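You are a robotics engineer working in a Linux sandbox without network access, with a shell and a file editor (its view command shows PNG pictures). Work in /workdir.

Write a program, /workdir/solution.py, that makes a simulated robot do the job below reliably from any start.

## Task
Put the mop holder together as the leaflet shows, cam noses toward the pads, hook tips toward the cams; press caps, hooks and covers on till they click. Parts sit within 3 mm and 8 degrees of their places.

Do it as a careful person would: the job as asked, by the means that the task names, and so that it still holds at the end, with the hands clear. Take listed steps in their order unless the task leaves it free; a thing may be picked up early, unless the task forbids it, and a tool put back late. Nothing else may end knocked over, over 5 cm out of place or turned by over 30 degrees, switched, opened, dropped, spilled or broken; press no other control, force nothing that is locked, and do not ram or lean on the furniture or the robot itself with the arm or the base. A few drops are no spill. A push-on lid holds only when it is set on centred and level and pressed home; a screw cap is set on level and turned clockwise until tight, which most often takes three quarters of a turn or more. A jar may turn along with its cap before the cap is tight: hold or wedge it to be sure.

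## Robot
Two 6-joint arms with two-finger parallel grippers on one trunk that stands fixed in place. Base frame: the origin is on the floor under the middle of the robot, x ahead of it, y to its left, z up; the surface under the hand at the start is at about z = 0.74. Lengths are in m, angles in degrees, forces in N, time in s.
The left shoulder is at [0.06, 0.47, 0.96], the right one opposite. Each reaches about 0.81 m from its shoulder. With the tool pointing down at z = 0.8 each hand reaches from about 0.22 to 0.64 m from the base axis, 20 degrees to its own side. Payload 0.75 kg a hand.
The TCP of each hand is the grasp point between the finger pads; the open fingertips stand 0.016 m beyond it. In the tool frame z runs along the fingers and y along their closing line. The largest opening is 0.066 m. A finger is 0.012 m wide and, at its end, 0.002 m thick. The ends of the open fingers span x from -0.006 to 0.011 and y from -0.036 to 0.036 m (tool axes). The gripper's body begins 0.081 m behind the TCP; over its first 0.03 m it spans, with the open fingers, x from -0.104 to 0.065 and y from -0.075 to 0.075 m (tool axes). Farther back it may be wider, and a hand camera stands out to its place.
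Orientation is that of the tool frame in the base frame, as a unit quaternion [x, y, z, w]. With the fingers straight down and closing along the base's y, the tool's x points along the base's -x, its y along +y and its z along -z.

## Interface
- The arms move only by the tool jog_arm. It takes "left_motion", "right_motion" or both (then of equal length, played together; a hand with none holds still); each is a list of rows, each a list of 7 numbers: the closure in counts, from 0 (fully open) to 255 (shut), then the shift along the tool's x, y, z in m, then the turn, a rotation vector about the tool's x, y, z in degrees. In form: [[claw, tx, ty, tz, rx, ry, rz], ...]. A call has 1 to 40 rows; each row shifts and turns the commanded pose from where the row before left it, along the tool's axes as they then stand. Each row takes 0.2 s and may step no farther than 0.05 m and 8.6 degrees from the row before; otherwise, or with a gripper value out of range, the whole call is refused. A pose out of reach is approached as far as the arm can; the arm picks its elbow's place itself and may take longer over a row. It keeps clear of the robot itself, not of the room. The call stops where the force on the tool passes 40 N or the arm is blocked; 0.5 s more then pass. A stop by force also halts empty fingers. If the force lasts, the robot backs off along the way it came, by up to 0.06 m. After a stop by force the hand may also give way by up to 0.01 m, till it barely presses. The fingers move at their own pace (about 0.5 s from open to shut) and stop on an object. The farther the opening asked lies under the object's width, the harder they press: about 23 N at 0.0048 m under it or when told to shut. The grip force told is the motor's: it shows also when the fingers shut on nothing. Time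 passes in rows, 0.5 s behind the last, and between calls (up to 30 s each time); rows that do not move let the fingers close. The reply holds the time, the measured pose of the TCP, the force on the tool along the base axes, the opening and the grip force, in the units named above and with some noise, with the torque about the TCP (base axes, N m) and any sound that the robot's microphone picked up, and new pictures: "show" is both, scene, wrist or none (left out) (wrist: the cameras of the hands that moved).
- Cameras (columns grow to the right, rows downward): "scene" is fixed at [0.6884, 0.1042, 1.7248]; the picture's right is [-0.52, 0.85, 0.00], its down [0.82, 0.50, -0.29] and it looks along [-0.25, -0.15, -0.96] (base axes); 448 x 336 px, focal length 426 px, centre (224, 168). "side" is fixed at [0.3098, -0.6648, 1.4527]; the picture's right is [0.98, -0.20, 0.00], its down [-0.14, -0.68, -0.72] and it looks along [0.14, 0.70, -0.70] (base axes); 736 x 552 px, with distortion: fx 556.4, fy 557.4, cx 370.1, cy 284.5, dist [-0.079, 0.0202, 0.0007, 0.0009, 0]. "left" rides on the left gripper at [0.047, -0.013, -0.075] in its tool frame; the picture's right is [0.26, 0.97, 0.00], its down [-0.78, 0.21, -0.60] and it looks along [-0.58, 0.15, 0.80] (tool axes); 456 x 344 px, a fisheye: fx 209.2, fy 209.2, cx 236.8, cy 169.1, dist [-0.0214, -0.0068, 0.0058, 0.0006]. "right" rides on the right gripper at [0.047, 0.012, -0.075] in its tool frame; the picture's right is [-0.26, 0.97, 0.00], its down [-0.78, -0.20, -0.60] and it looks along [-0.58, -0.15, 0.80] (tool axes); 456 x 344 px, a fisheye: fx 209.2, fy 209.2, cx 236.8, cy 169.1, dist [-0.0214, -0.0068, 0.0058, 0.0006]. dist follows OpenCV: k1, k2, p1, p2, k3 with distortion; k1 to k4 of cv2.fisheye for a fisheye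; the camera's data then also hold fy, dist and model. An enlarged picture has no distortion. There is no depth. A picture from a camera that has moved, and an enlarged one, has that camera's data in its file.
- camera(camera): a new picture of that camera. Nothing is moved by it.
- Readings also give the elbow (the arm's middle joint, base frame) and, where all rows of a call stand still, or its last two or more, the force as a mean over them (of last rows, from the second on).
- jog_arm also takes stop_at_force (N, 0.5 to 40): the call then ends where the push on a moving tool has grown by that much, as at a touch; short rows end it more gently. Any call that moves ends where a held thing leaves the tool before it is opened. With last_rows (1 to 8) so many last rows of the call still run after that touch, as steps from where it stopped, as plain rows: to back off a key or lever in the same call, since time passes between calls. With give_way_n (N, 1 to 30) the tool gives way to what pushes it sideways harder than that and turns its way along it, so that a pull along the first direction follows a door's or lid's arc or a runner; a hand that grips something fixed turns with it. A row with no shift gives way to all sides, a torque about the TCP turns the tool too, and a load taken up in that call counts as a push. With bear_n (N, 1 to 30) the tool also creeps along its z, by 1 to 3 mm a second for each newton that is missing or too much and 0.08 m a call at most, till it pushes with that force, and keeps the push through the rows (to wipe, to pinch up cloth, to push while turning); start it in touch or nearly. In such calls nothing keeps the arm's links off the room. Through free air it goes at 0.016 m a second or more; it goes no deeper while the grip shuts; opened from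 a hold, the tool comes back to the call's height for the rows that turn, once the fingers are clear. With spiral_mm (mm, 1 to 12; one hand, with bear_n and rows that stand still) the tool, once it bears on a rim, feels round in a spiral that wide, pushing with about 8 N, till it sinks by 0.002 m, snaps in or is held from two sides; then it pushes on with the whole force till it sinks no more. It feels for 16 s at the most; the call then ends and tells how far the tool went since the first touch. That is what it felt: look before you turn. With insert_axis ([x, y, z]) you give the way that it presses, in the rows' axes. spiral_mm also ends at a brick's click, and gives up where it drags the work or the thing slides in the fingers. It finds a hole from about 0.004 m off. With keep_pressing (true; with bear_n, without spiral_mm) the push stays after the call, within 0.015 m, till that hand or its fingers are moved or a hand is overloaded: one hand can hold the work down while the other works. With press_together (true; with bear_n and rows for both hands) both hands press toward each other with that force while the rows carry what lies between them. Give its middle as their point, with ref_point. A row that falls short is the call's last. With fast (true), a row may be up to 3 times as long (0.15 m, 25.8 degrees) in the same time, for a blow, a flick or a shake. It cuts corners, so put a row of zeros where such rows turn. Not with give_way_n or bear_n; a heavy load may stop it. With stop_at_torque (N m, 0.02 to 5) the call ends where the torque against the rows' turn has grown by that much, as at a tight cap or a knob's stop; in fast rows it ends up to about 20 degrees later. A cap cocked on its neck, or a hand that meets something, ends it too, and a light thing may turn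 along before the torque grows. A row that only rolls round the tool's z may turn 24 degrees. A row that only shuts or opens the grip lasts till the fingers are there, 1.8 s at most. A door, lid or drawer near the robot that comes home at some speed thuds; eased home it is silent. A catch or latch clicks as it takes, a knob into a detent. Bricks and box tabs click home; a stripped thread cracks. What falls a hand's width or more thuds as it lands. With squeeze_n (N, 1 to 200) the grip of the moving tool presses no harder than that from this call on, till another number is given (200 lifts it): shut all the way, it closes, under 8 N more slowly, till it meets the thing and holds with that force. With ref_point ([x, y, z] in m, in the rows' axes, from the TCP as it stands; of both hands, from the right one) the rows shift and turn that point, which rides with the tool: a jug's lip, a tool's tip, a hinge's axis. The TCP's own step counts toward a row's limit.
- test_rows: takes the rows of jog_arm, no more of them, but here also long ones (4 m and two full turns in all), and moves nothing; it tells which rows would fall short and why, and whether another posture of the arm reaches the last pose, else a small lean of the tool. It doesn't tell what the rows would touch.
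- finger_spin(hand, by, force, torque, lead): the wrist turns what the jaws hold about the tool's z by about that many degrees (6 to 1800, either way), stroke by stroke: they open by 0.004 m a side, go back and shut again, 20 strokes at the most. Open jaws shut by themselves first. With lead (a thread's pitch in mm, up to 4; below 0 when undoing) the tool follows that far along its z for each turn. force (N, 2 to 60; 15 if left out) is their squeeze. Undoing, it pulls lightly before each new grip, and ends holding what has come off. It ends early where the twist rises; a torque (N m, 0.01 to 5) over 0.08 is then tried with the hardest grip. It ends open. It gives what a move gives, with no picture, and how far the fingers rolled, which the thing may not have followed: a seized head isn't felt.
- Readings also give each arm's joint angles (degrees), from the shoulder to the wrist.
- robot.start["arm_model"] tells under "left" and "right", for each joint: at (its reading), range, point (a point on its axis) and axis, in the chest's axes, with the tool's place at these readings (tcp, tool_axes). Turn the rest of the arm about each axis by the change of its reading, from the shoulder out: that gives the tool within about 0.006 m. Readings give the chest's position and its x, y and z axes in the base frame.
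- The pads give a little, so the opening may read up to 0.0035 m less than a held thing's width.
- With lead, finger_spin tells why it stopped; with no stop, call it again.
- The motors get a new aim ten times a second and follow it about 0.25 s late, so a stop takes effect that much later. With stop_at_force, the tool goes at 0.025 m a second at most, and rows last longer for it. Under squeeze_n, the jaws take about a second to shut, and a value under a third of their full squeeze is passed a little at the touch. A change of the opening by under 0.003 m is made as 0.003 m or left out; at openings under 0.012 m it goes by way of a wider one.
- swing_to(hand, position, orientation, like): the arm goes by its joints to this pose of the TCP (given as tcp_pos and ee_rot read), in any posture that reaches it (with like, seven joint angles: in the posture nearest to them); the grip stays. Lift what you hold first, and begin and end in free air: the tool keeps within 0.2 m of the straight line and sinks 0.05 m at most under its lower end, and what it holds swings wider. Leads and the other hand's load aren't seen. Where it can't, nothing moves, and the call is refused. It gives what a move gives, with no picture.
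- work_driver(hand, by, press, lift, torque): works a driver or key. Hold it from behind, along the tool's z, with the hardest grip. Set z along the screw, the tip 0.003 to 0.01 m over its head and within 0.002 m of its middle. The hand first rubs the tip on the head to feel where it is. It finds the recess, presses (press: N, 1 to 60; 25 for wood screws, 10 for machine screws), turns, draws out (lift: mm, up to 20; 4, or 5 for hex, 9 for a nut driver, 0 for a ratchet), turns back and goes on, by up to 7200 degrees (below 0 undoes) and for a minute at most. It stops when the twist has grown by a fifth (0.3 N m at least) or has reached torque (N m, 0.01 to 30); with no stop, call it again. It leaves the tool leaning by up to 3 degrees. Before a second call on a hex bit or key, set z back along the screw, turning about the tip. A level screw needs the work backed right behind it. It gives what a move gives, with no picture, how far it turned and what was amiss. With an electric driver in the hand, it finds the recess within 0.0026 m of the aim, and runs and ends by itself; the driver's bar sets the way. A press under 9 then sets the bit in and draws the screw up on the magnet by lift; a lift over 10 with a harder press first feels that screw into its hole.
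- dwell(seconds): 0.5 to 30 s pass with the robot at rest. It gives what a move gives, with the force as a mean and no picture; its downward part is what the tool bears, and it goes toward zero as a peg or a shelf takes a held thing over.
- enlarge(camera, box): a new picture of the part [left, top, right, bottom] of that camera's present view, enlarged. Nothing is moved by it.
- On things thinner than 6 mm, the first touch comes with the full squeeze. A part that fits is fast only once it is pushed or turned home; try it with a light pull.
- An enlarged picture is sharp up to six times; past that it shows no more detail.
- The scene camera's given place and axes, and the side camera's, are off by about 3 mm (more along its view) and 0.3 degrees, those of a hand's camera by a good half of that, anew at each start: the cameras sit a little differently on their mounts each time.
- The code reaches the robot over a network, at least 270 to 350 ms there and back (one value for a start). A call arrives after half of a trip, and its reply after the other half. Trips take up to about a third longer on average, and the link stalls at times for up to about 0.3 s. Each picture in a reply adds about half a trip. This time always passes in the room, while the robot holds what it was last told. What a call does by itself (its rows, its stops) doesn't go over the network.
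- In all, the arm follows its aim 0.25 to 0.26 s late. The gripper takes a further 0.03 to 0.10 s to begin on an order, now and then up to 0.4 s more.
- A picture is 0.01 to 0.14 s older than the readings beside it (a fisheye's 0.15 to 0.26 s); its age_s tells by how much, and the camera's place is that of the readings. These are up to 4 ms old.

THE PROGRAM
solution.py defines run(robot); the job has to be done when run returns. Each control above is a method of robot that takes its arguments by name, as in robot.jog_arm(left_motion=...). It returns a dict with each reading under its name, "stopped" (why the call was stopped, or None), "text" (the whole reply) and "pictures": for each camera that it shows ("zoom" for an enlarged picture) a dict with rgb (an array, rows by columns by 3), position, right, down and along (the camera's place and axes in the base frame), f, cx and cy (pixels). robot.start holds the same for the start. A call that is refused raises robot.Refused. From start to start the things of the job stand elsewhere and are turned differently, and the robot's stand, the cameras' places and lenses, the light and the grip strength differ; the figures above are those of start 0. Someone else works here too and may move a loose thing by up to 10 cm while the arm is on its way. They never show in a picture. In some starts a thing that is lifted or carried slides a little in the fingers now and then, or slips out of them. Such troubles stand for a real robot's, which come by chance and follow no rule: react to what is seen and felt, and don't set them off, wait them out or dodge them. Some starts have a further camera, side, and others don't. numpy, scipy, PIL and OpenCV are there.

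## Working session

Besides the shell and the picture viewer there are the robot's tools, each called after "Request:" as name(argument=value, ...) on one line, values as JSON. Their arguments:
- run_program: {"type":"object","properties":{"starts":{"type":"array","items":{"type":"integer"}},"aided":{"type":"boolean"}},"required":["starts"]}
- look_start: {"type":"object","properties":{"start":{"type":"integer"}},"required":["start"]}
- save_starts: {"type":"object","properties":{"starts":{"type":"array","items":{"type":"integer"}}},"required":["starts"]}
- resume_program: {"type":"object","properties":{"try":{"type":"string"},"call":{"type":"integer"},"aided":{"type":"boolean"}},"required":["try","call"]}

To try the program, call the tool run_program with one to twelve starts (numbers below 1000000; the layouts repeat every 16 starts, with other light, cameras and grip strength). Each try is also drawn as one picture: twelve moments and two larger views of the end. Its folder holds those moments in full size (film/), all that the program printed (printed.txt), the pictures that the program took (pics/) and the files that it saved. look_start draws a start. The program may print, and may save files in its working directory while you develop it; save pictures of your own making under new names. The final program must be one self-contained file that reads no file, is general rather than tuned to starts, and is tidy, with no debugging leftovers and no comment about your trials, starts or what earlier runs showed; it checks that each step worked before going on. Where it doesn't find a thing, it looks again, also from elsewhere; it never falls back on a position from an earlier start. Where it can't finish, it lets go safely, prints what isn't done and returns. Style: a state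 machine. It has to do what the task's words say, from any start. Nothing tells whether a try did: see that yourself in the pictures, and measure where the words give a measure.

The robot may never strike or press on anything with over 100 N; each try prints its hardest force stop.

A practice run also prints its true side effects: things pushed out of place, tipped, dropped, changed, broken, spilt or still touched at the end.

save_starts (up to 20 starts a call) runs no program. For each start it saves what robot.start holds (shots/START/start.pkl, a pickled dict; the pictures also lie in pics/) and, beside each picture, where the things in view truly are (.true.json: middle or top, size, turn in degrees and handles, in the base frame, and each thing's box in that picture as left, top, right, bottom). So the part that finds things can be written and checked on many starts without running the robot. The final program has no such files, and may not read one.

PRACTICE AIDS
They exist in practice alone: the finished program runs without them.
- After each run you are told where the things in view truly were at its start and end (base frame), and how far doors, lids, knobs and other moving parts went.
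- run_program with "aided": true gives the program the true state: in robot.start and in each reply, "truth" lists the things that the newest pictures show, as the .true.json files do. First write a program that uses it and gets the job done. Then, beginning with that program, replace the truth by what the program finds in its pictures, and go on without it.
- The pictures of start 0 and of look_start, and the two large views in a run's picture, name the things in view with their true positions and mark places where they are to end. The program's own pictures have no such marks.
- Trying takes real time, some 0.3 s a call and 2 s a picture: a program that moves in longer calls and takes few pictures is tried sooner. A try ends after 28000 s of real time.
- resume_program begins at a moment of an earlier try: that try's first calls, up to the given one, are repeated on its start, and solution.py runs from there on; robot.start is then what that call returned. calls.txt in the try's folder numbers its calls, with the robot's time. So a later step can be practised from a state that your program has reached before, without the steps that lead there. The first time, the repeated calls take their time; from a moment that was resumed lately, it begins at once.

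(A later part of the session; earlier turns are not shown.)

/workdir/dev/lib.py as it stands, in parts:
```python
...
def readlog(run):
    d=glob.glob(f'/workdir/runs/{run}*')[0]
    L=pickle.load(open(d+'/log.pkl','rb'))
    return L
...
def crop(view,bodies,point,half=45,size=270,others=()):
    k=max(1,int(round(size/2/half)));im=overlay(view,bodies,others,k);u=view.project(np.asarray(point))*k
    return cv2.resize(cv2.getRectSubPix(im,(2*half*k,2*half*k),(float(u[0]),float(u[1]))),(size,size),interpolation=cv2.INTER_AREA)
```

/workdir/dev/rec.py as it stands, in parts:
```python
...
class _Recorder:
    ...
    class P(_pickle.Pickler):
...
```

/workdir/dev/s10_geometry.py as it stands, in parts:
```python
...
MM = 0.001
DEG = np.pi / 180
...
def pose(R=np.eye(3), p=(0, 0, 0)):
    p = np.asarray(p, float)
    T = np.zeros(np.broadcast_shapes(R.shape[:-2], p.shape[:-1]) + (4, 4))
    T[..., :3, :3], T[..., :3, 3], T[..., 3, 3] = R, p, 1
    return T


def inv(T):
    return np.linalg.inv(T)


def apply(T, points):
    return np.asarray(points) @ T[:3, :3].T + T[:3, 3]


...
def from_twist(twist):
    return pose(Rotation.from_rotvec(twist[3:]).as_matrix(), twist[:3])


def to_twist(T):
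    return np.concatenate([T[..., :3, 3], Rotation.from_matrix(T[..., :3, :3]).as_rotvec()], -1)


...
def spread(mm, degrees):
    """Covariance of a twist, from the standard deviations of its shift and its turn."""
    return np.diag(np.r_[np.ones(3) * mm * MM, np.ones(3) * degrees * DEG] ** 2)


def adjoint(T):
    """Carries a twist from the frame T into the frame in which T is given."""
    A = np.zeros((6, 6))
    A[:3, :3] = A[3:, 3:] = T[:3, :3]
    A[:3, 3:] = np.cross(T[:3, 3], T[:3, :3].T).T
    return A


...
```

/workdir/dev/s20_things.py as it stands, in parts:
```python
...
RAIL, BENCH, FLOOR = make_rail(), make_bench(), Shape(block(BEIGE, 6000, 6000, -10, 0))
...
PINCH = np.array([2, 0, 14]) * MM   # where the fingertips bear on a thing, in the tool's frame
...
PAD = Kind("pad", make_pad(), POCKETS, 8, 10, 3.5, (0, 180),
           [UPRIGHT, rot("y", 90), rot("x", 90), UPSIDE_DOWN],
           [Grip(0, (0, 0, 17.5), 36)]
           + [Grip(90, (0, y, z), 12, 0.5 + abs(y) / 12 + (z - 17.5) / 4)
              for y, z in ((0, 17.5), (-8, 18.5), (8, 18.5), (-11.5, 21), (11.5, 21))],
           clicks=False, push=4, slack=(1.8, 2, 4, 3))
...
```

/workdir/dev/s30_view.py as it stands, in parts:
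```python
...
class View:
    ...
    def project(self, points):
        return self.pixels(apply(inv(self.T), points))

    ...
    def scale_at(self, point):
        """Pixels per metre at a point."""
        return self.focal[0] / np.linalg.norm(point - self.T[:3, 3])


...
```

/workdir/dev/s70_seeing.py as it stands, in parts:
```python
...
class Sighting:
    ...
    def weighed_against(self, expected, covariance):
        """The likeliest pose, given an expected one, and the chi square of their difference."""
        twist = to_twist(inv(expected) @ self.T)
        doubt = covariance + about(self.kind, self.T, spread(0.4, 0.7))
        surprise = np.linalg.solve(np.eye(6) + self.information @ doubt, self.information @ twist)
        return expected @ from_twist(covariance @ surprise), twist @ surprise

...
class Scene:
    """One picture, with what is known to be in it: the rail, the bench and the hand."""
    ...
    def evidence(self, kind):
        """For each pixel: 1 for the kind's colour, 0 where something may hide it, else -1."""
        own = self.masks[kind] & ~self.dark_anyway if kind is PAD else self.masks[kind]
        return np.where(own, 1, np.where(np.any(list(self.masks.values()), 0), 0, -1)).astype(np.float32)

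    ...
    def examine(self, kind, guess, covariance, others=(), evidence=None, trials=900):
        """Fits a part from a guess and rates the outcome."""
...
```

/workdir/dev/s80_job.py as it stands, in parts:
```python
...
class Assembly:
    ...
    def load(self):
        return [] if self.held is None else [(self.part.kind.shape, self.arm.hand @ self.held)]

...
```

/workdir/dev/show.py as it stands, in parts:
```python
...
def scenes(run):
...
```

```bash
cd /workdir/dev; cat > q1.py <<'E'
from show import *
def mkscene(e): return Scene(e['view'],e['rail'],e['rail'],e['hb'],True)
def held_events(run):
    S=scenes(run);L=readlog(run);states=[(e['call'],e['state']) for e in L if e['tag']=='snap']
    out=[];first=None;lastg=None
    for c,e in sorted(S.items()):
        if not any(w=='held' for _,_,w in e['seen']): continue
        g=max(cc for cc,s in states if s=='grasp' and cc<c)
        if g!=lastg: first=e['held'];lastg=g
        e['grasp']=inv(first);e['g']=g;out.append((c,e))
    return out
def cands(e):
    sc=mkscene(e);kind=e['K'];expected=e['hand']@inv(e['grasp']);A=adjoint(e['grasp']@pose(p=PINCH))
    steady, slid = (A @ doubt @ A.T for doubt in (spread((1.5, 0.35, 1.5), 1.5), spread((5, 0.6, 5), (4, 18, 4))))
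    return sc,expected,steady,slid,[sc.examine(kind,expected,d,e['sb'],trials=t) for d,t in ((steady,900),(slid/5,2000),(slid,4000))]
if __name__=='__main__':
    ims=[]
    for arg in sys.argv[1:]:
        run,cs=arg.split(':');E=dict(held_events(run))
        for c in map(int,cs.split(',')):
            e=E[c];sc,ex,st,sl,C=cands(e);k=e['K'];row=[]
            for s in C:
                way=np.linalg.norm(apply(s.T,k.shape.points)-apply(ex,k.shape.points),axis=1).max()/MM
                print(run,c,'o%.2f s%.2f v%.2f m%.2f way%.1f rating %.2f'%(s.overlap,s.support,s.shown,s.merit,way,s.merit-.009*way),to_twist(inv(ex)@s.T)*U)
            oth=e['hb']+[(RAIL,e['rail']),(BENCH,e['rail'])]
            for T in (ex,C[0].T,C[2].T): row.append(crop(e['view'],[(k.shape,T)],apply(ex,k.shape.centre),100,300,oth))
            ev=sc.evidence(k);u=e['view'].project(apply(ex,k.shape.centre));m=cv2.getRectSubPix(((ev+1)*127).astype(np.uint8),(200,200),(float(u[0]),float(u[1])))
            row.append(cv2.cvtColor(cv2.resize(m,(300,300)),cv2.COLOR_GRAY2RGB));ims.append(np.hstack(row))
    cv2.imwrite('/tmp/a.png',np.vstack(ims)[...,::-1])
E
python3 q1.py 027_start178:552 027_start179:202 025_start150:304 024_start135:286
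```

```text
027_start178 552 o0.95 s0.64 v0.82 m1.48 way6.7 rating 1.42 [ 0.59 -0.26 -5.44 -2.77  1.14 -0.3 ]
027_start178 552 o0.95 s0.81 v0.87 m1.57 way13.4 rating 1.44 [  1.02   0.02 -12.44   0.15   4.23   0.17]
027_start178 552 o0.96 s0.65 v0.88 m1.51 way14.3 rating 1.38 [ -0.23  -0.46 -12.73  -0.89   7.19  -0.08]
027_start179 202 o0.94 s0.77 v0.76 m1.51 way1.6 rating 1.50 [-1.33 -0.02 -0.58  0.75  1.58 -0.02]
027_start179 202 o0.94 s0.83 v0.84 m1.57 way11.7 rating 1.46 [-2.46 -0.42 -9.89 -2.54  7.06 -0.6 ]
027_start179 202 o0.95 s0.93 v0.84 m1.62 way11.9 rating 1.52 [ -2.28   1.34 -10.53   1.22   6.74  -0.04]
025_start150 304 o0.97 s0.70 v0.79 m1.52 way4.3 rating 1.48 [-0.41 -0.34 -3.43  2.05  0.39 -0.27]
025_start150 304 o0.90 s0.66 v0.79 m1.43 way5.8 rating 1.38 [-2.94  0.7  -3.18  4.21  5.83  0.37]
025_start150 304 o0.97 s0.84 v0.85 m1.61 way13.5 rating 1.49 [ -2.    -1.24 -12.46  -0.36   6.07  -0.54]
024_start135 286 o0.90 s0.94 v0.86 m1.59 way8.0 rating 1.52 [-2.64 -0.57 -5.39  1.11 -4.44 -0.33]
024_start135 286 o0.91 s0.94 v0.87 m1.60 way8.4 rating 1.52 [-2.77 -0.55 -5.75  1.03 -4.7  -0.34]
024_start135 286 o0.90 s0.92 v0.86 m1.58 way8.7 rating 1.50 [-2.97 -0.95 -6.12  0.5  -4.84  0.02]
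```

View /tmp/a.png

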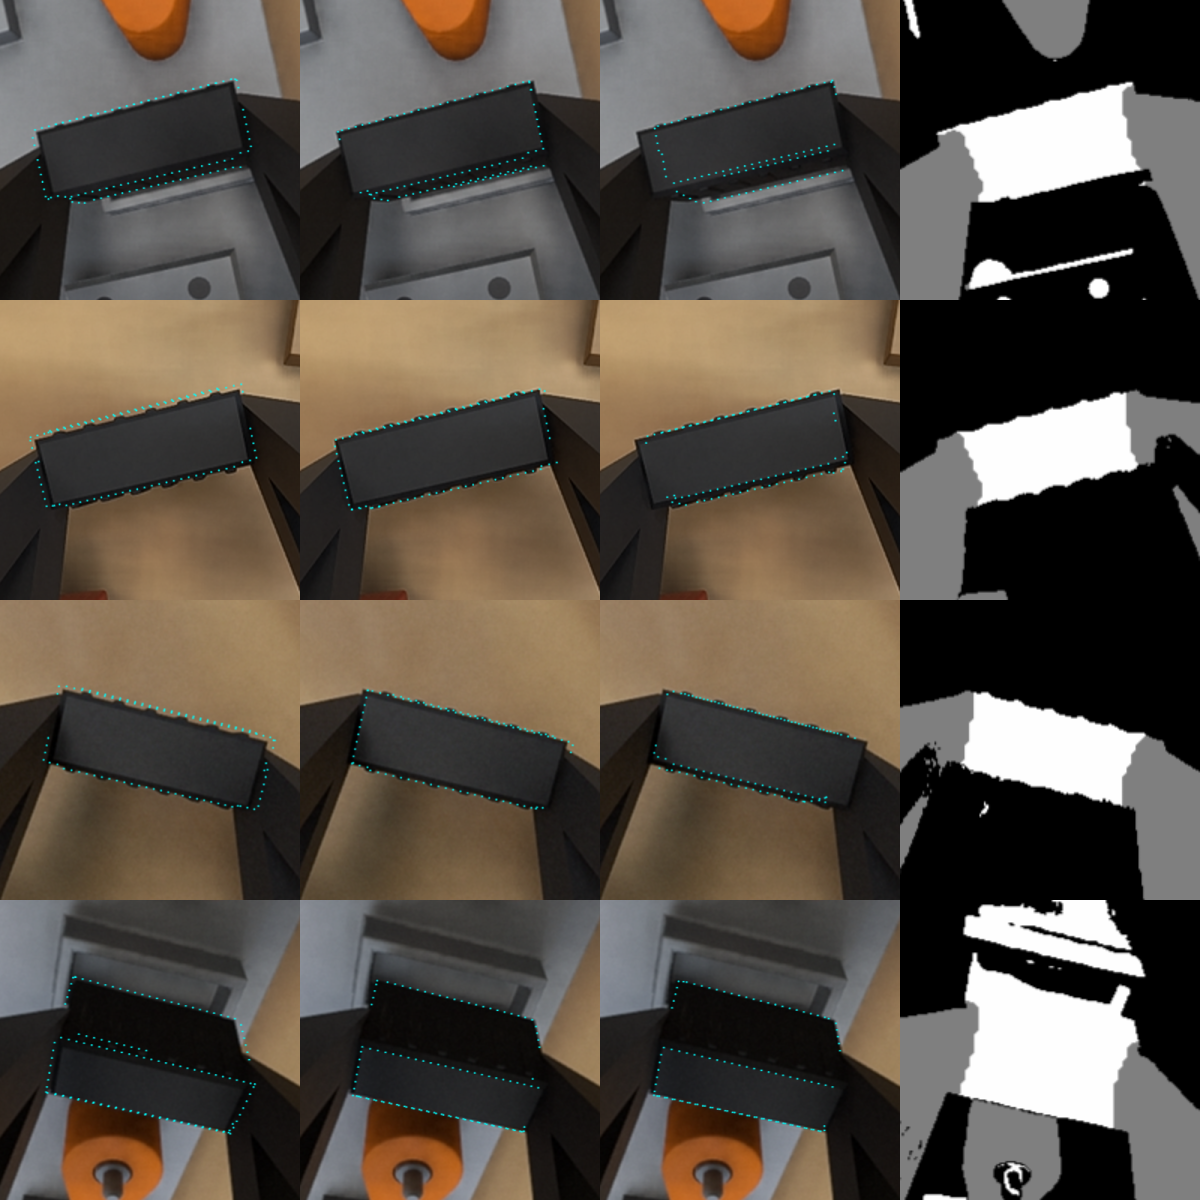

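```bash
cd /workdir/dev; sed -n 1,62p s20_things.py; sed -n '/^def cast/,/^def /p' s10_geometry.py; cd ../runs; for r in 023 024 027; do for d in ${r}_*; do awk -v d=$d '/APPROACH/{k=$4; w=$0; sub(/.* w/,"w",w); sub(/ q.*/,"",w); h=""} /held o/{x=$0; sub(/.*cha=\[/,"",x); sub(/\].*/,"",x); split(x,a," "); c=$NF; sub(/chi=/,"",c); h=h sprintf(" (%s,%s,%s%s)",a[1],a[3],a[5],c+0>14?"*":"")} /push /{if(k=="pad" && w ~ /w36/) print substr(d,1,3) substr(d,10), w, h, $5; h=""} /MISS/{if(k=="pad" && w ~ /w36/) print "   miss"}' $d/trace.txt; done; done | sed 's/w36 tilt//' | head -70
```

```text
# ---------------------------------------------------------------------------
# The things of the job, in millimetres. The rail's frame lies on the board under
# the rail's middle: x runs from each pin to its pad, y from the hooks to the pins.
# ---------------------------------------------------------------------------

GREY, WOOD, BEIGE, BLACK = (150, 153, 157), (168, 137, 100), (160, 150, 130), (40, 40, 40)
ORANGE, GREEN, RED, BLUE = (215, 105, 25), (55, 138, 62), (190, 76, 72), (70, 118, 178)

BOARD_LEVEL = 0.749
BOARD_LOW, BOARD_HIGH = np.array([-420, -205]) * MM, np.array([420, 145]) * MM
PINS = [(x, 16) for x in (-120, -20, 80)]
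POCKETS = [(x, 14) for x in (-67, 33, 133)]
SOCKETS = [(x, -30) for x in (-120, -20, 80)]
BOSSES = [(-167, 0), (167, 0)]
STAND_HOLES = [(x, -100) for x in (180, 240, 300)]
RIB_PITCH = 5.6   # on a pad's wide faces


def make_rail():
    solids = [block(GREY, 379.6, 89.6, 0.4, 7.9)]
    for at in PINS:
        solids.append(rod(GREY, [(9.9, 7.9), (9.9, 31.2), (9.2, 32.6)], *at))
        solids.append(rod(GREY, [(5.6, 32.6), (5.6, 38.8), (3.1, 41.1)], *at))
    for at in POCKETS:
        hole = block(GREY, 13.2, 37.2, 8, 17.7, *at)
        solids.append(block(GREY, 18.6, 42.7, 7.9, 17.7, *at, hole=hole))
    for at in SOCKETS:
        hole = block(GREY, 9, 9, 8, 15.8, *at)
        solids.append(block(GREY, 15.7, 15.7, 7.9, 15.8, *at, hole=hole))
        solids.append(block((66, 67, 69), 9.2, 9.2, 7.9, 8.1, *at))
    for x, y in BOSSES:
        sizes = (15.8, 47.9, 7.9), (15.8, 47.9, 14.2), (13.1, 45.1, 17.3)
        solids.append(Solid(GREY, *[rectangle(*size, x, y) for size in sizes]))
        solids += [rod((70, 70, 70), [(6, 17), (6, 17.35)], x, screw) for screw in (-13, 13)]
    return Shape(*solids)


def make_bench():
    """The hooks' stand, the brackets round the rail, the board and the table."""
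    solids = [block(WOOD, 160, 28, 0, 14, *STAND_HOLES[1])]
    for i, j in itertools.product((-1, 1), repeat=2):
        solids.append(block(BLACK, 29, 8, 0, 6, i * 184.5, j * 50))
        solids.append(block(BLACK, 8, 29, 0, 6, i * 195, j * 39.5))
    board, table = block(WOOD, 840, 350, -9, 0, 0, -30), block(BEIGE, 2000, 540, -30, -9, 0, 26)
    return Shape(*solids, board, table)


def make_cam():
    def ring(z):
        return np.vstack([circle(15.7, z, 17, 0, np.linspace(-69.3, 69.3, 11)),
                          circle(27.7, z, 0, 0, np.linspace(69.3, 290.7, 17))])
    bore = rod(ORANGE, [(10.9, 0.3), (10.9, 23.7)])
    return Shape(Solid(ORANGE, ring(0.3), ring(23.7), hole=bore))


def make_pad():
    sizes = (9, 32.7, 0.3), (12, 35.8, 3.4), (12, 35.8, 27.2), (10.4, 34.2, 28)
    ribs = block(BLACK, 12.9, 30, 11, 25.5)
    return Shape(Solid(BLACK, *[rectangle(*size) for size in sizes]), ribs)

def cast(bodies, origin, rays):
    """Casts unit rays at (shape, pose) pairs: distance, shaded colour and number of the body hit."""
    depth = np.full(len(rays), np.inf)
    colour = np.full((len(rays), 3), np.nan)
    owner = np.full(len(rays), -1)
    for number, (shape, T) in enumerate(bodies):
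        start, local = apply(inv(T), origin), rays @ T[:3, :3]
        for solid in shape.solids:
            offset = solid.centre - start
            close = np.flatnonzero(offset @ offset - (local @ offset) ** 2 < solid.radius ** 2)
            if not len(close):
                continue
            distance, normal, sunk = solid.hit(start, local[close])
            first = distance < depth[close]
            light = (0.62 + 0.38 * np.clip(normal @ T[2, :3], -0.3, 1)) * np.where(sunk, 0.72, 1)
            hits = close[first]
            depth[hits], owner[hits] = distance[first], number
            colour[hits] = light[first, None] * solid.colour
    return depth, colour, owner
023104  25>25  (1.0,0.4,-0.1) (1.0,0.0,3.2) (1.3,0.1,-0.0) height=-0.4
023107  40>40  (-0.7,-1.2,-0.1) (-0.8,-1.1,-0.2) (-0.8,-1.1,-0.2) height=0.4
023107  15>15  (1.1,-1.1,1.0) (0.9,-0.7,0.5) (0.9,-0.7,0.6) height=-1.1
023107  50>-40  (0.9,-1.5,-0.6) (1.0,-3.7,1.0) (1.3,-5.6,1.8*) height=-1.8
023120  25>25  (1.3,1.1,-0.8) (2.0,-0.0,3.0) (2.6,-0.7,5.8*) height=-2.0
023120  50>-40  (0.9,-1.6,-0.2) (1.4,-5.5,2.0*) (0.2,-0.8,0.2) height=-0.5
023124  10>10  (-0.7,-0.1,0.1) (-1.3,-1.5,-0.9) (-1.2,-1.1,-0.5) height=-1.1
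023124  -10>-10  (0.1,-0.8,0.5) (-3.4,-1.5,10.1*) (4.2,-2.4,-6.0*) height=-1.4
02380  15>15  (-0.9,-1.2,-0.3) (-0.9,-1.3,-0.5) (-1.1,-1.4,-0.5) height=-1.1
02380  -0>0  (-0.0,-1.4,0.8) (-0.1,-1.3,0.9) (-0.1,-1.3,0.9) height=-0.9
   miss
02381  40>40  (-0.6,0.6,0.2) (-0.1,0.7,0.2) (-0.1,0.8,0.3) (-0.1,0.8,0.2) (-0.1,0.8,0.3) height=-0.1
02381  15>15  (-0.9,-0.6,-0.2) (-1.4,-1.5,-1.1) (-2.2,-3.4,-5.7*) height=-3.5
02381  0>0  (0.8,-0.7,0.5) (0.8,-0.8,0.5) (0.8,-1.0,0.6) height=-0.7
02382  10>10  (0.9,-1.5,0.8) (1.0,-1.5,0.6) (0.9,-1.4,0.6) height=-1.2
02384  -10>-10  (-0.1,-1.5,1.6) (-0.3,-0.9,3.0) (0.1,-0.9,0.3) height=-0.1
02387  35>35  (-0.8,-0.4,-0.3) (-0.3,-1.3,6.7*) (-0.0,0.0,-0.1) height=1.8
   miss
   miss
   miss
   miss
   miss
   miss
02387  0>0  (0.7,0.1,-0.3) (0.8,0.5,-0.4) (0.7,0.3,-0.4) height=0.9
02387  15>15  (1.6,-1.7,0.6) (1.6,-1.6,0.5) (2.3,-3.3,5.1*) height=-2.3
02388  25>25  (0.3,-0.1,0.1) (0.6,-0.8,3.0) (0.6,-0.5,0.3) height=-0.6
02388  -34>55  (3.5,-0.1,-2.7) (2.4,-2.7,-0.1) (4.5,-3.7,3.6*) height=-0.9
02391  40>40  (-0.8,0.2,-0.1) (-1.0,0.4,-0.3) (-0.9,0.3,-0.3) height=-0.3
02391  15>15  (-2.1,-0.8,-0.2) (-1.8,-0.6,-0.1) (-1.9,-0.7,-0.2) height=-1.4
02391  -41>50  (1.2,-0.4,-2.2) (0.1,-0.0,-0.1) (0.1,-0.0,-0.2) height=-0.3
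02392  10>10  (-0.4,-1.5,-0.7) (-0.2,-1.2,-0.6) (-0.2,-1.2,-0.6) height=-2.5
02392  -10>-10  (-0.3,-1.7,0.8) (-3.1,-3.3,9.6*) (3.8,-2.2,-5.4*) height=1.0
024129  40>40  (0.3,-0.1,0.2) (0.5,-0.0,0.1) (0.5,-0.0,0.1) height=0.1
024129  15>15  (0.0,-0.2,-0.3) (0.7,-1.2,0.6) (0.7,-1.3,0.8) height=-1.5
024129  -0>0  (-0.2,-0.3,-0.1) (0.1,-1.2,0.3) (0.2,-1.5,0.6) height=-0.0
024130  10>10  (0.1,-1.7,0.8) (0.1,-1.7,0.9) (0.0,-1.7,0.9) height=-0.8
024131  25>25  (0.2,-0.4,-0.2) (-0.6,-2.0,-6.8*) (-0.1,-0.0,0.0) height=-1.7
024132  15>15  (-0.1,-0.8,0.1) (0.9,-2.4,1.2) (0.8,-2.5,1.4) height=-1.3
   miss
024135  35>35  (0.5,0.4,-0.1) (0.6,0.4,-0.1) (-0.3,0.8,3.4) (0.9,0.2,0.1) (0.1,0.7,-0.4) height=-0.4
024135  5>5  (-0.7,-0.4,0.5) (-1.0,-1.1,0.3) (-2.5,-5.3,-4.5*) height=-3.9
024135  15>15  (0.5,-2.6,0.6) (0.6,-2.7,0.8) (0.6,-2.7,0.8) height=-1.1
024136  25>25  (-0.3,-0.7,0.1) (-1.7,-2.9,-6.8*) (-0.1,-0.0,0.0) height=-1.2
024136  46>-45  (0.1,-1.3,0.3) (0.1,-2.4,2.0) (0.0,-2.3,2.0) height=-0.7
024137  0>0  (-1.2,-5.8,-5.0*) (-0.2,-0.4,-0.3) (0.1,-0.3,-0.7) height=-0.1
024138  10>10  (0.6,-1.4,0.7) (0.7,-1.3,0.4) (0.4,-1.0,0.5) height=-0.9
   miss
024139  40>40  (-0.5,-0.2,3.6) (0.2,-0.4,-0.3) (0.2,-0.4,-0.3) (2.3,-1.1,-0.5) (-1.4,0.3,0.3) (-1.5,0.4,0.2) height=-0.3
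024139  15>15  (1.5,-1.4,0.7) (1.7,-1.8,1.0) (1.7,-1.9,1.3) height=-1.8
024139  -41>50  (0.6,-1.3,0.1) (-0.9,-0.8,2.6) (1.3,-1.3,-0.1) height=-0.3
024140  10>10  (-2.6,-4.2,-5.5*) (0.5,0.8,0.9) (0.1,0.1,0.1) height=5.1
024140  -10>-10  (-0.6,-0.9,0.9) (-0.5,-2.0,2.0) (-0.5,-1.5,2.0) height=-1.3
024141  30>30  (0.1,-2.1,-7.2*) (-0.0,-0.0,0.1) (0.0,0.0,0.1) height=1.2
024141  -20>-20  (1.0,-0.6,-0.4) (0.9,-0.8,-0.2) (-0.4,1.2,1.7) height=2.6
024141  15>15  (-0.5,-1.1,0.1) (0.5,-2.6,1.1) (0.3,-2.3,1.0) height=-0.7
024142  10>10  (0.8,-1.0,0.2) (1.0,-1.5,0.5) (1.1,-1.5,0.6) height=-1.2
027178  55>-35  (-0.1,-1.1,0.0) (0.9,-11.5,4.0*) (0.3,-1.1,0.2) height=-1.7
027179  -30>-30  (-2.3,-9.9,6.6*) (0.0,-0.2,0.1) (0.4,-0.5,-0.4) height=-3.6
```

```bash
cd /workdir/dev; cat > q2.py <<'E'
from q1 import *
from multiprocessing import Pool
def one(run):
    out=[]
    try: E=held_events(run)
    except Exception as x: print(run,x); return out
    for c,e in E:
        if e['K'] is not PAD: continue
        sc,ex,st,sl,C=cands(e)
        out.append(dict(run=run,c=c,g=e['g'],gap=e['gap'],ex=ex,st=st,sl=sl,scale=e['view'].scale_at(ex[:3,3]),C=[(s.T,s.overlap,s.support,s.shown,s.information) for s in C]))
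    return out
if __name__=='__main__':
    runs=[os.path.basename(d) for r in ('023','024','025','027') for d in sorted(glob.glob(f'/workdir/runs/{r}_*')) if os.path.exists(d+'/log.pkl')]
    with Pool(2) as p: R=sum(p.map(one,runs,1),[])
    pickle.dump(R,open('/tmp/q2.pkl','wb'));print(len(R))
E
time OMP_NUM_THREADS=1 python3 q2.py
```

```text
487
real	1m35.775s
user	3m4.955s
sys	0m2.851s
```

```bash
cd /workdir/dev; cat > q3.py <<'E'
from lib import *
R=pickle.load(open('/tmp/q2.pkl','rb'));k=PAD
def decide(r,div,pen,thr=14):
    ex=r['ex'];C=[Sighting(k,T,o,s,v,I/div) for T,o,s,v,I in r['C']]
    seen=max(C,key=lambda s:s.merit-pen*np.linalg.norm(apply(s.T,k.shape.points)-apply(ex,k.shape.points),axis=1).max()/MM)
    if not seen.sound: return np.zeros(6),0
    T,chi=seen.weighed_against(ex,r['st'])
    if chi>thr: T=seen.weighed_against(ex,r['sl'])[0]
    return to_twist(inv(ex)@T)*U,chi
for div,pen in ((1,.009),(2,.009),(4,.009),(8,.009),(1,.015),(4,.015),(8,.015)):
    for name,sel in (('w36',lambda r:r['gap']>.03),('w12',lambda r:r['gap']<.015)):
        D=[(r,*decide(r,div,pen)) for r in R if sel(r)];X=np.array([d[1] for d in D]);chi=np.array([d[2] for d in D])
        print(div,pen,name,len(D),'flag',(chi>14).sum(),'mean',X.mean(0),'rms',np.sqrt((X**2).mean(0)),'max',np.abs(X).max(0))
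        if (div,pen) in((4,.015),(4,.009)):
            for r,x,c in D:
                if c>9: print('     ',r['run'],r['c'],x,'%.1f'%c)
E
python3 q3.py
```

```text
1 0.009 w36 244 flag 32 mean [ 0.05  0.02 -1.32  0.26  0.65  0.12] rms [1.24 0.27 2.34 1.02 3.25 0.6 ] max [ 5.74  1.69 11.69  5.79 24.23  2.98]
1 0.009 w12 243 flag 29 mean [ 0.05  0.45 -0.95  0.46 -0.3  -0.11] rms [0.31 1.77 2.1  3.52 1.09 0.87] max [ 1.23  9.31  8.28 26.1   4.23  3.03]
2 0.009 w36 244 flag 17 mean [ 0.03  0.02 -1.03  0.2   0.62  0.1 ] rms [1.11 0.23 2.02 0.83 2.85 0.42] max [ 5.89  1.51 11.08  5.21 23.55  2.4 ]
2 0.009 w12 243 flag 27 mean [ 0.05  0.37 -0.91  0.33 -0.28 -0.1 ] rms [0.26 1.65 2.02 3.34 0.96 0.79] max [ 1.18  9.33  8.11 26.07  3.98  2.98]
4 0.009 w36 244 flag 11 mean [-0.    0.01 -0.77  0.14  0.51  0.08] rms [1.02 0.18 1.69 0.65 2.53 0.29] max [ 6.11  1.26 10.03  4.38 22.47  1.75]
      023_start124 281 [-3.42  0.31 -1.41  2.48 10.05  0.99] 23.3
      023_start81 340 [-6.11  0.91 -2.37  3.44 22.47  1.75] 45.1
      023_start81 344 [-5.83  0.23 -0.91  1.94 18.88  0.47] 38.1
      023_start87 197 [-0.63  0.5  -0.51  0.14  2.12 -0.37] 13.5
      023_start87 201 [-0.8   0.49 -0.42  0.13  2.09 -0.37] 13.0
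      023_start88 365 [-1.3   0.08 -0.95 -0.29  2.16 -0.25] 9.7
      023_start88 369 [-3.36  0.2  -0.79 -0.13 14.19 -0.8 ] 17.7
      023_start88 408 [ 2.84 -0.04 -2.91 -0.08 -0.74 -0.55] 11.1
      023_start92 263 [-3.25  1.26 -2.92  4.38  9.33  1.34] 21.6
      024_start135 286 [-0.6   0.17 -1.5   0.75 -1.48 -0.17] 9.7
      024_start136 257 [-0.45 -0.02 -1.17 -0.02 -1.86  0.37] 9.2
      024_start137 203 [ 0.12  0.18 -1.49  0.95 -1.52 -0.1 ] 9.3
      024_start137 206 [ 0.33  0.19 -1.59  0.99 -1.93 -0.23] 11.5
      025_start150 304 [-2.11  0.23 -9.71  1.93  5.27 -0.12] 20.7
      025_start150 308 [ -2.82   0.2  -10.03   1.75   6.9   -0.03] 23.8
      025_start150 434 [-0.42 -0.27  0.84 -1.16  2.35 -0.25] 9.2
      027_start178 552 [ 0.57 -0.1  -9.49 -0.15  3.43  0.08] 16.8
      027_start178 556 [ 0.53 -0.29 -9.16 -1.31  3.34 -0.14] 15.7
      027_start179 202 [-2.41 -0.08 -8.54 -1.37  6.17 -0.52] 19.2
      027_start179 211 [-2.34 -0.09 -8.41 -1.08  5.9  -0.28] 16.3
4 0.009 w12 243 flag 25 mean [ 0.03  0.31 -0.86  0.25 -0.24 -0.09] rms [0.22 1.6  1.9  3.27 0.78 0.66] max [ 1.04  9.36  7.83 25.99  3.27  2.89]
      023_start82 371 [-0.13  3.05 -0.88  1.08  0.36 -0.84] 9.4
      023_start82 432 [ 0.53  7.5  -0.26  6.02  0.19 -2.4 ] 17.5
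      023_start82 436 [ 0.68  7.55 -0.2   6.3  -0.03 -2.54] 18.2
      023_start82 440 [ 0.59  7.49 -0.56  5.    0.34 -2.89] 18.3
      023_start84 348 [-0.3  -0.22 -2.13 -2.8   0.13  0.21] 9.4
      025_start147 335 [ 0.09  1.17 -0.37  2.5  -1.51 -0.09] 11.8
      025_start148 332 [ 0.22  4.04 -3.68  8.68 -1.46 -1.66] 21.1
      025_start148 340 [-0.02  3.61 -3.55  6.34 -0.4  -0.94] 14.2
      025_start148 378 [ 0.39  5.   -1.13 10.92 -1.81 -2.34] 24.4
      025_start148 386 [-0.01  5.04 -1.25 10.56 -0.36 -0.78] 18.9
      025_start148 460 [ 0.81 -2.3  -5.3  -8.55 -2.95 -0.67] 19.6
      025_start148 464 [ 0.8  -0.06 -6.72 -3.47 -2.59 -0.11] 18.8
      025_start148 468 [ 1.04  1.96 -7.83  2.26 -3.27 -0.26] 21.6
      025_start148 478 [ 0.38 -0.26 -6.58 -3.46 -1.74 -0.32] 18.3
      025_start148 482 [ 0.83 -2.24 -5.27 -8.27 -3.08 -0.82] 23.5
      025_start148 492 [ 0.74  0.07 -6.92 -3.67 -2.51 -0.27] 19.9
      025_start148 496 [ 0.72 -2.78 -4.83 -9.3  -2.82 -0.89] 26.6
      025_start148 506 [ 0.41 -0.03 -6.53 -3.1  -1.8  -0.47] 16.6
      025_start148 510 [  0.52  -3.59  -4.07 -10.91  -2.41  -1.41] 26.2
      025_start148 520 [ 0.19 -0.3  -6.46 -3.48 -1.29 -0.35] 17.3
      025_start148 524 [ 0.43 -0.21 -6.54 -3.67 -1.84 -0.32] 18.2
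      025_start148 534 [-0.04 -1.43 -6.32 -5.94 -0.58 -0.57] 21.1
      025_start148 538 [ 0.17 -1.13 -6.82 -6.39 -0.93 -0.34] 24.7
      025_start148 548 [  0.07  -5.49  -2.98 -14.12  -1.15  -2.28] 31.9
      025_start148 552 [ 0.08 -2.56 -5.77 -9.31 -0.84 -0.79] 30.9
      025_start150 258 [ 0.69  1.54  3.4  -0.06 -1.84  1.81] 12.8
      025_start150 266 [ 0.68  1.3   4.52  5.43 -1.47  1.75] 15.6
      025_start150 276 [-0.56  9.36  2.32 25.99  2.04  1.65] 138.3
      025_start150 280 [-0.14  8.73  2.23 23.17  0.66  0.57] 108.9
      027_start185 510 [-0.11 -0.54 -2.67  1.99 -0.27 -0.61] 10.1
8 0.009 w36 244 flag 5 mean [-0.03  0.01 -0.46  0.1   0.32  0.05] rms [0.9  0.13 0.92 0.46 2.08 0.19] max [ 6.36  0.96  8.44  3.36 21.01  1.03]
8 0.009 w12 243 flag 21 mean [ 0.02  0.22 -0.77  0.13 -0.2  -0.09] rms [0.17 1.51 1.73 3.11 0.62 0.54] max [ 0.88  9.4   7.37 25.83  2.91  2.72]
1 0.015 w36 244 flag 22 mean [ 0.1   0.   -1.03  0.21  0.42  0.08] rms [1.11 0.25 1.67 0.94 2.59 0.52] max [ 5.59  1.69 11.3   5.79 19.83  2.98]
1 0.015 w12 243 flag 24 mean [ 0.05  0.36 -0.92  0.21 -0.28 -0.09] rms [0.3  1.54 2.07 2.77 1.06 0.86] max [ 1.23  9.31  8.28 26.1   4.23  3.03]
4 0.015 w36 244 flag 5 mean [ 0.05  0.   -0.56  0.11  0.3   0.06] rms [0.88 0.17 1.03 0.57 1.91 0.25] max [ 5.83  1.26  9.16  4.38 18.88  1.34]
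      023_start124 281 [-3.42  0.31 -1.41  2.48 10.05  0.99] 23.3
      023_start81 344 [-5.83  0.23 -0.91  1.94 18.88  0.47] 38.1
      023_start87 197 [-0.63  0.5  -0.51  0.14  2.12 -0.37] 13.5
      023_start88 365 [-1.3   0.08 -0.95 -0.29  2.16 -0.25] 9.7
      023_start88 369 [-3.41  0.3  -0.77  0.04 14.45 -0.62] 18.5
      023_start88 408 [ 2.84 -0.04 -2.91 -0.08 -0.74 -0.55] 11.1
      023_start92 263 [-3.25  1.26 -2.92  4.38  9.33  1.34] 21.6
      024_start137 203 [ 0.12  0.18 -1.49  0.95 -1.52 -0.1 ] 9.3
      024_start137 206 [ 0.33  0.19 -1.59  0.99 -1.93 -0.23] 11.5
      025_start150 434 [-0.42 -0.27  0.84 -1.16  2.35 -0.25] 9.2
      027_start178 556 [ 0.53 -0.29 -9.16 -1.31  3.34 -0.14] 15.7
4 0.015 w12 243 flag 20 mean [ 0.03  0.24 -0.83  0.07 -0.22 -0.07] rms [0.21 1.41 1.87 2.63 0.74 0.64] max [ 1.04  9.36  7.83 25.99  3.27  2.89]
      023_start82 371 [-0.13  3.05 -0.88  1.08  0.36 -0.84] 9.4
      023_start82 432 [ 0.53  7.5  -0.26  6.02  0.19 -2.4 ] 17.5
      023_start82 436 [ 0.68  7.55 -0.2   6.3  -0.03 -2.54] 18.2
      023_start82 440 [ 0.59  7.49 -0.56  5.    0.34 -2.89] 18.3
      023_start84 348 [-0.3  -0.22 -2.13 -2.8   0.13  0.21] 9.4
      025_start147 335 [ 0.09  1.17 -0.37  2.5  -1.51 -0.09] 11.8
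      025_start148 340 [-0.02  3.61 -3.55  6.34 -0.4  -0.94] 14.2
      025_start148 460 [ 0.37 -1.38 -3.31 -0.32 -2.    0.72] 12.1
      025_start148 464 [ 0.8  -0.06 -6.72 -3.47 -2.59 -0.11] 18.8
      025_start148 468 [ 1.04  1.96 -7.83  2.26 -3.27 -0.26] 21.6
      025_start148 478 [ 0.38 -0.26 -6.58 -3.46 -1.74 -0.32] 18.3
      025_start148 482 [ 0.83 -2.24 -5.27 -8.27 -3.08 -0.82] 23.5
      025_start148 492 [ 0.74  0.07 -6.92 -3.67 -2.51 -0.27] 19.9
      025_start148 496 [ 0.72 -2.78 -4.83 -9.3  -2.82 -0.89] 26.6
      025_start148 506 [ 0.41 -0.03 -6.53 -3.1  -1.8  -0.47] 16.6
      025_start148 510 [  0.52  -3.59  -4.07 -10.91  -2.41  -1.41] 26.2
      025_start148 520 [ 0.19 -0.3  -6.46 -3.48 -1.29 -0.35] 17.3
      025_start148 524 [ 0.43 -0.21 -6.54 -3.67 -1.84 -0.32] 18.2
      025_start148 534 [-0.04 -1.43 -6.32 -5.94 -0.58 -0.57] 21.1
      025_start148 538 [ 0.17 -1.13 -6.82 -6.39 -0.93 -0.34] 24.7
      025_start148 548 [  0.07  -5.49  -2.98 -14.12  -1.15  -2.28] 31.9
      025_start148 552 [ 0.08 -2.56 -5.77 -9.31 -0.84 -0.79] 30.9
      025_start150 258 [ 0.69  1.54  3.4  -0.06 -1.84  1.81] 12.8
      025_start150 266 [ 0.68  1.3   4.52  5.43 -1.47  1.75] 15.6
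      025_start150 276 [-0.56  9.36  2.32 25.99  2.04  1.65] 138.3
      027_start185 510 [-0.11 -0.54 -2.67  1.99 -0.27 -0.61] 10.1
8 0.015 w36 244 flag 3 mean [ 0.01  0.   -0.38  0.07  0.19  0.04] rms [0.77 0.13 0.7  0.41 1.52 0.17] max [ 5.98  0.96  2.79  3.36 18.07  0.87]
8 0.015 w12 243 flag 17 mean [ 0.02  0.16 -0.74 -0.01 -0.18 -0.07] rms [0.17 1.34 1.69 2.52 0.59 0.52] max [ 0.88  9.4   7.37 25.83  2.91  2.72]
```

```bash
cd /workdir/dev; python3 q1.py 023_start124:281 023_start81:344 023_start88:369 023_start92:263
```

```text
023_start124 281 o0.83 s0.77 v0.82 m1.42 way5.3 rating 1.37 [ 0.3  -0.38 -3.81  1.72  3.56  0.46]
023_start124 281 o0.84 s0.80 v0.84 m1.44 way6.2 rating 1.39 [ 0.37 -0.13 -4.46  2.09  3.96  0.46]
023_start124 281 o0.88 s0.75 v0.83 m1.47 way4.7 rating 1.43 [-3.31 -0.13 -1.83  2.62 10.3   1.06]
023_start81 344 o0.84 s0.66 v0.83 m1.38 way3.8 rating 1.34 [ 1.24  0.09 -2.59  0.57  2.35 -0.24]
023_start81 344 o0.84 s0.61 v0.83 m1.36 way4.3 rating 1.32 [ 1.15  0.28 -2.54  2.04  2.51  0.57]
023_start81 344 o0.92 s0.62 v0.87 m1.44 way7.4 rating 1.38 [-5.46  0.15 -1.56  2.96 20.27  1.27]
023_start88 369 o0.96 s0.58 v0.88 m1.46 way1.9 rating 1.45 [-0.68  0.42 -1.62 -0.25  1.38 -0.77]
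023_start88 369 o0.95 s0.73 v0.88 m1.54 way5.0 rating 1.49 [-3.36  0.47 -0.83 -0.2  14.74 -0.88]
023_start88 369 o0.96 s0.72 v0.88 m1.54 way4.9 rating 1.49 [-3.42  0.66 -0.8   0.03 14.94 -0.27]
023_start92 263 o0.84 s0.61 v0.81 m1.35 way4.1 rating 1.31 [-0.06  0.04 -3.6   0.05  2.66 -0.29]
023_start92 263 o0.90 s0.78 v0.83 m1.49 way7.4 rating 1.43 [-3.12  1.98 -3.43  6.76  9.61  2.51]
023_start92 263 o0.89 s0.79 v0.82 m1.50 way7.8 rating 1.43 [-3.11  2.27 -3.55  7.43  9.67  2.78]
```

View /tmp/a.png

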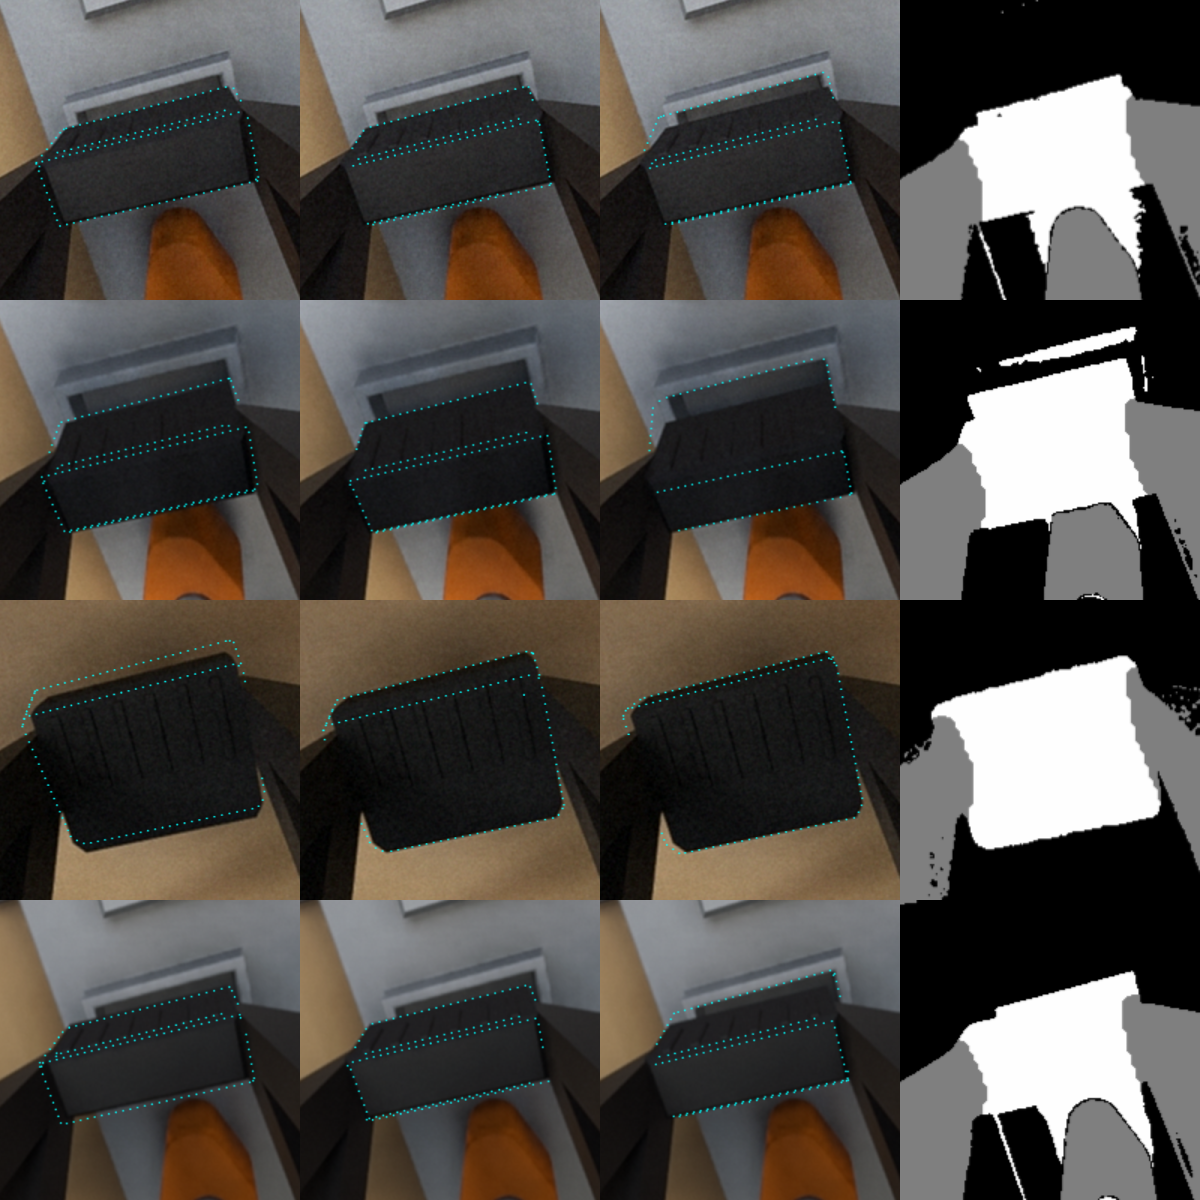

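```bash
cd /workdir/dev; cat > q4.py <<'E'
from q1 import *
from multiprocessing import Pool
import zlib
def one(run):
    out=[];rng=np.random.default_rng(zlib.crc32(run.encode()))
    for c,e in held_events(run):
        if e['K'] is not PAD: continue
        true=e['hand']@inv(e['grasp'])
        d=rng.normal(size=6)*np.array([3*MM,0,3*MM,0,8*DEG,0]);P=pose(p=PINCH)
        e=dict(e);e['grasp']=e['grasp']@P@from_twist(d)@inv(P)
        sc,ex,st,sl,C=cands(e)
        out.append(dict(run=run,c=c,g=e['g'],gap=e['gap'],true=true,ex=ex,st=st,sl=sl,C=[(s.T,s.overlap,s.support,s.shown,s.information) for s in C]))
    return out
if __name__=='__main__':
    runs=[os.path.basename(d) for r in ('023','024') for d in sorted(glob.glob(f'/workdir/runs/{r}_*')) if os.path.exists(d+'/log.pkl') and 'start82' not in d]
    with Pool(2) as p: R=sum(p.map(one,runs,1),[])
    pickle.dump(R,open('/tmp/q4.pkl','wb'));print(len(R))
E
OMP_NUM_THREADS=1 python3 q4.py
cat > q5.py <<'E'
from lib import *
k=PAD
N=[dict(r,true=r['ex']) for r in pickle.load(open('/tmp/q2.pkl','rb')) if not (r['gap']<.015 and r['run'][:12] in('023_start82','025_start148','025_start150','025_start147'))];S=pickle.load(open('/tmp/q4.pkl','rb'))
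def decide(r,div,pen,flat,thr):
    ex=r['ex'];C=[Sighting(k,T,o,s,v,I/div) for T,o,s,v,I in r['C']]
    seen=max(C,key=lambda s:s.merit+flat*(s is C[0])-pen*np.linalg.norm(apply(s.T,k.shape.points)-apply(ex,k.shape.points),axis=1).max()/MM)
    if not seen.sound: return ex
    T,chi=seen.weighed_against(ex,r['st'])
    if chi>thr: T=seen.weighed_against(ex,r['sl'])[0]
    return T
for cfg in [(1e9,0,0,14),(1,.009,0,14),(4,.009,0,14),(8,.009,0,14),(4,.009,.08,14),(4,.009,.12,14),(4,.015,.08,14),(4,.02,0,14),(8,.009,.08,10),(4,.009,.08,10),(4,.009,.12,10),(2,.009,.12,14),(1,.009,.12,14),(8,.009,.12,8),(16,.009,.12,6)]:
    t=str(cfg)
    for name,R in (('nom',N),('slid',S)):
        X=np.array([to_twist(inv(r['true'])@decide(r,*cfg))*U for r in R]);lat=np.hypot(X[:,0],X[:,1]);z=np.abs(X[:,2]);a=np.linalg.norm(X[:,3:],axis=1)
        t+='  | %s lat %.2f >2.5: %4.1f%%  z>4: %4.1f%%  a %.1f >6: %4.1f%%'%(name,np.sqrt((lat**2).mean()),100*(lat>2.5).mean(),100*(z>4).mean(),np.sqrt((a**2).mean()),100*(a>6).mean())
    print(t)
E
python3 q5.py
```

```text
267
(1000000000.0, 0, 0, 14)  | nom lat 0.00 >2.5:  0.0%  z>4:  0.0%  a 0.0 >6:  0.0%  | slid lat 4.16 >2.5: 59.6%  z>4: 15.4%  a 8.2 >6: 47.6%
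(1, 0.009, 0, 14)  | nom lat 1.15 >2.5:  3.2%  z>4:  3.2%  a 2.9 >6:  5.6%  | slid lat 1.73 >2.5: 10.9%  z>4:  9.7%  a 4.6 >6: 14.6%
(4, 0.009, 0, 14)  | nom lat 0.93 >2.5:  2.4%  z>4:  1.6%  a 2.2 >6:  2.1%  | slid lat 1.74 >2.5:  9.7%  z>4:  7.5%  a 4.8 >6: 16.9%
(8, 0.009, 0, 14)  | nom lat 0.83 >2.5:  1.3%  z>4:  0.3%  a 1.8 >6:  1.3%  | slid lat 1.84 >2.5: 12.0%  z>4:  5.6%  a 5.0 >6: 20.2%
(4, 0.009, 0.08, 14)  | nom lat 0.71 >2.5:  0.3%  z>4:  0.0%  a 1.0 >6:  0.3%  | slid lat 1.81 >2.5: 11.2%  z>4:  7.9%  a 5.4 >6: 21.7%
(4, 0.009, 0.12, 14)  | nom lat 0.69 >2.5:  0.0%  z>4:  0.0%  a 0.8 >6:  0.0%  | slid lat 1.98 >2.5: 12.7%  z>4:  8.2%  a 5.7 >6: 23.2%
(4, 0.015, 0.08, 14)  | nom lat 0.71 >2.5:  0.3%  z>4:  0.0%  a 1.0 >6:  0.3%  | slid lat 1.90 >2.5: 11.2%  z>4:  7.9%  a 5.5 >6: 22.1%
(4, 0.02, 0, 14)  | nom lat 0.78 >2.5:  1.6%  z>4:  0.0%  a 1.4 >6:  0.8%  | slid lat 1.82 >2.5:  9.7%  z>4:  6.4%  a 5.0 >6: 19.1%
(8, 0.009, 0.08, 10)  | nom lat 0.63 >2.5:  0.3%  z>4:  0.0%  a 0.8 >6:  0.3%  | slid lat 1.84 >2.5: 12.4%  z>4:  5.2%  a 5.4 >6: 22.1%
(4, 0.009, 0.08, 10)  | nom lat 0.71 >2.5:  0.3%  z>4:  0.3%  a 1.0 >6:  0.3%  | slid lat 1.74 >2.5: 10.9%  z>4:  7.5%  a 5.1 >6: 19.9%
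(4, 0.009, 0.12, 10)  | nom lat 0.69 >2.5:  0.0%  z>4:  0.3%  a 0.8 >6:  0.0%  | slid lat 1.90 >2.5: 12.4%  z>4:  7.9%  a 5.3 >6: 21.0%
(2, 0.009, 0.12, 14)  | nom lat 0.79 >2.5:  0.3%  z>4:  0.5%  a 1.1 >6:  0.0%  | slid lat 1.92 >2.5: 12.4%  z>4:  9.0%  a 5.4 >6: 20.2%
(1, 0.009, 0.12, 14)  | nom lat 0.88 >2.5:  0.3%  z>4:  0.8%  a 1.4 >6:  0.5%  | slid lat 1.93 >2.5: 12.7%  z>4:  9.7%  a 5.4 >6: 21.0%
(8, 0.009, 0.12, 8)  | nom lat 0.60 >2.5:  0.0%  z>4:  0.0%  a 0.6 >6:  0.0%  | slid lat 1.94 >2.5: 12.7%  z>4:  6.4%  a 5.4 >6: 21.0%
(16, 0.009, 0.12, 6)  | nom lat 0.52 >2.5:  0.0%  z>4:  0.0%  a 0.4 >6:  0.0%  | slid lat 2.04 >2.5: 14.2%  z>4:  4.5%  a 5.6 >6: 22.5%
```

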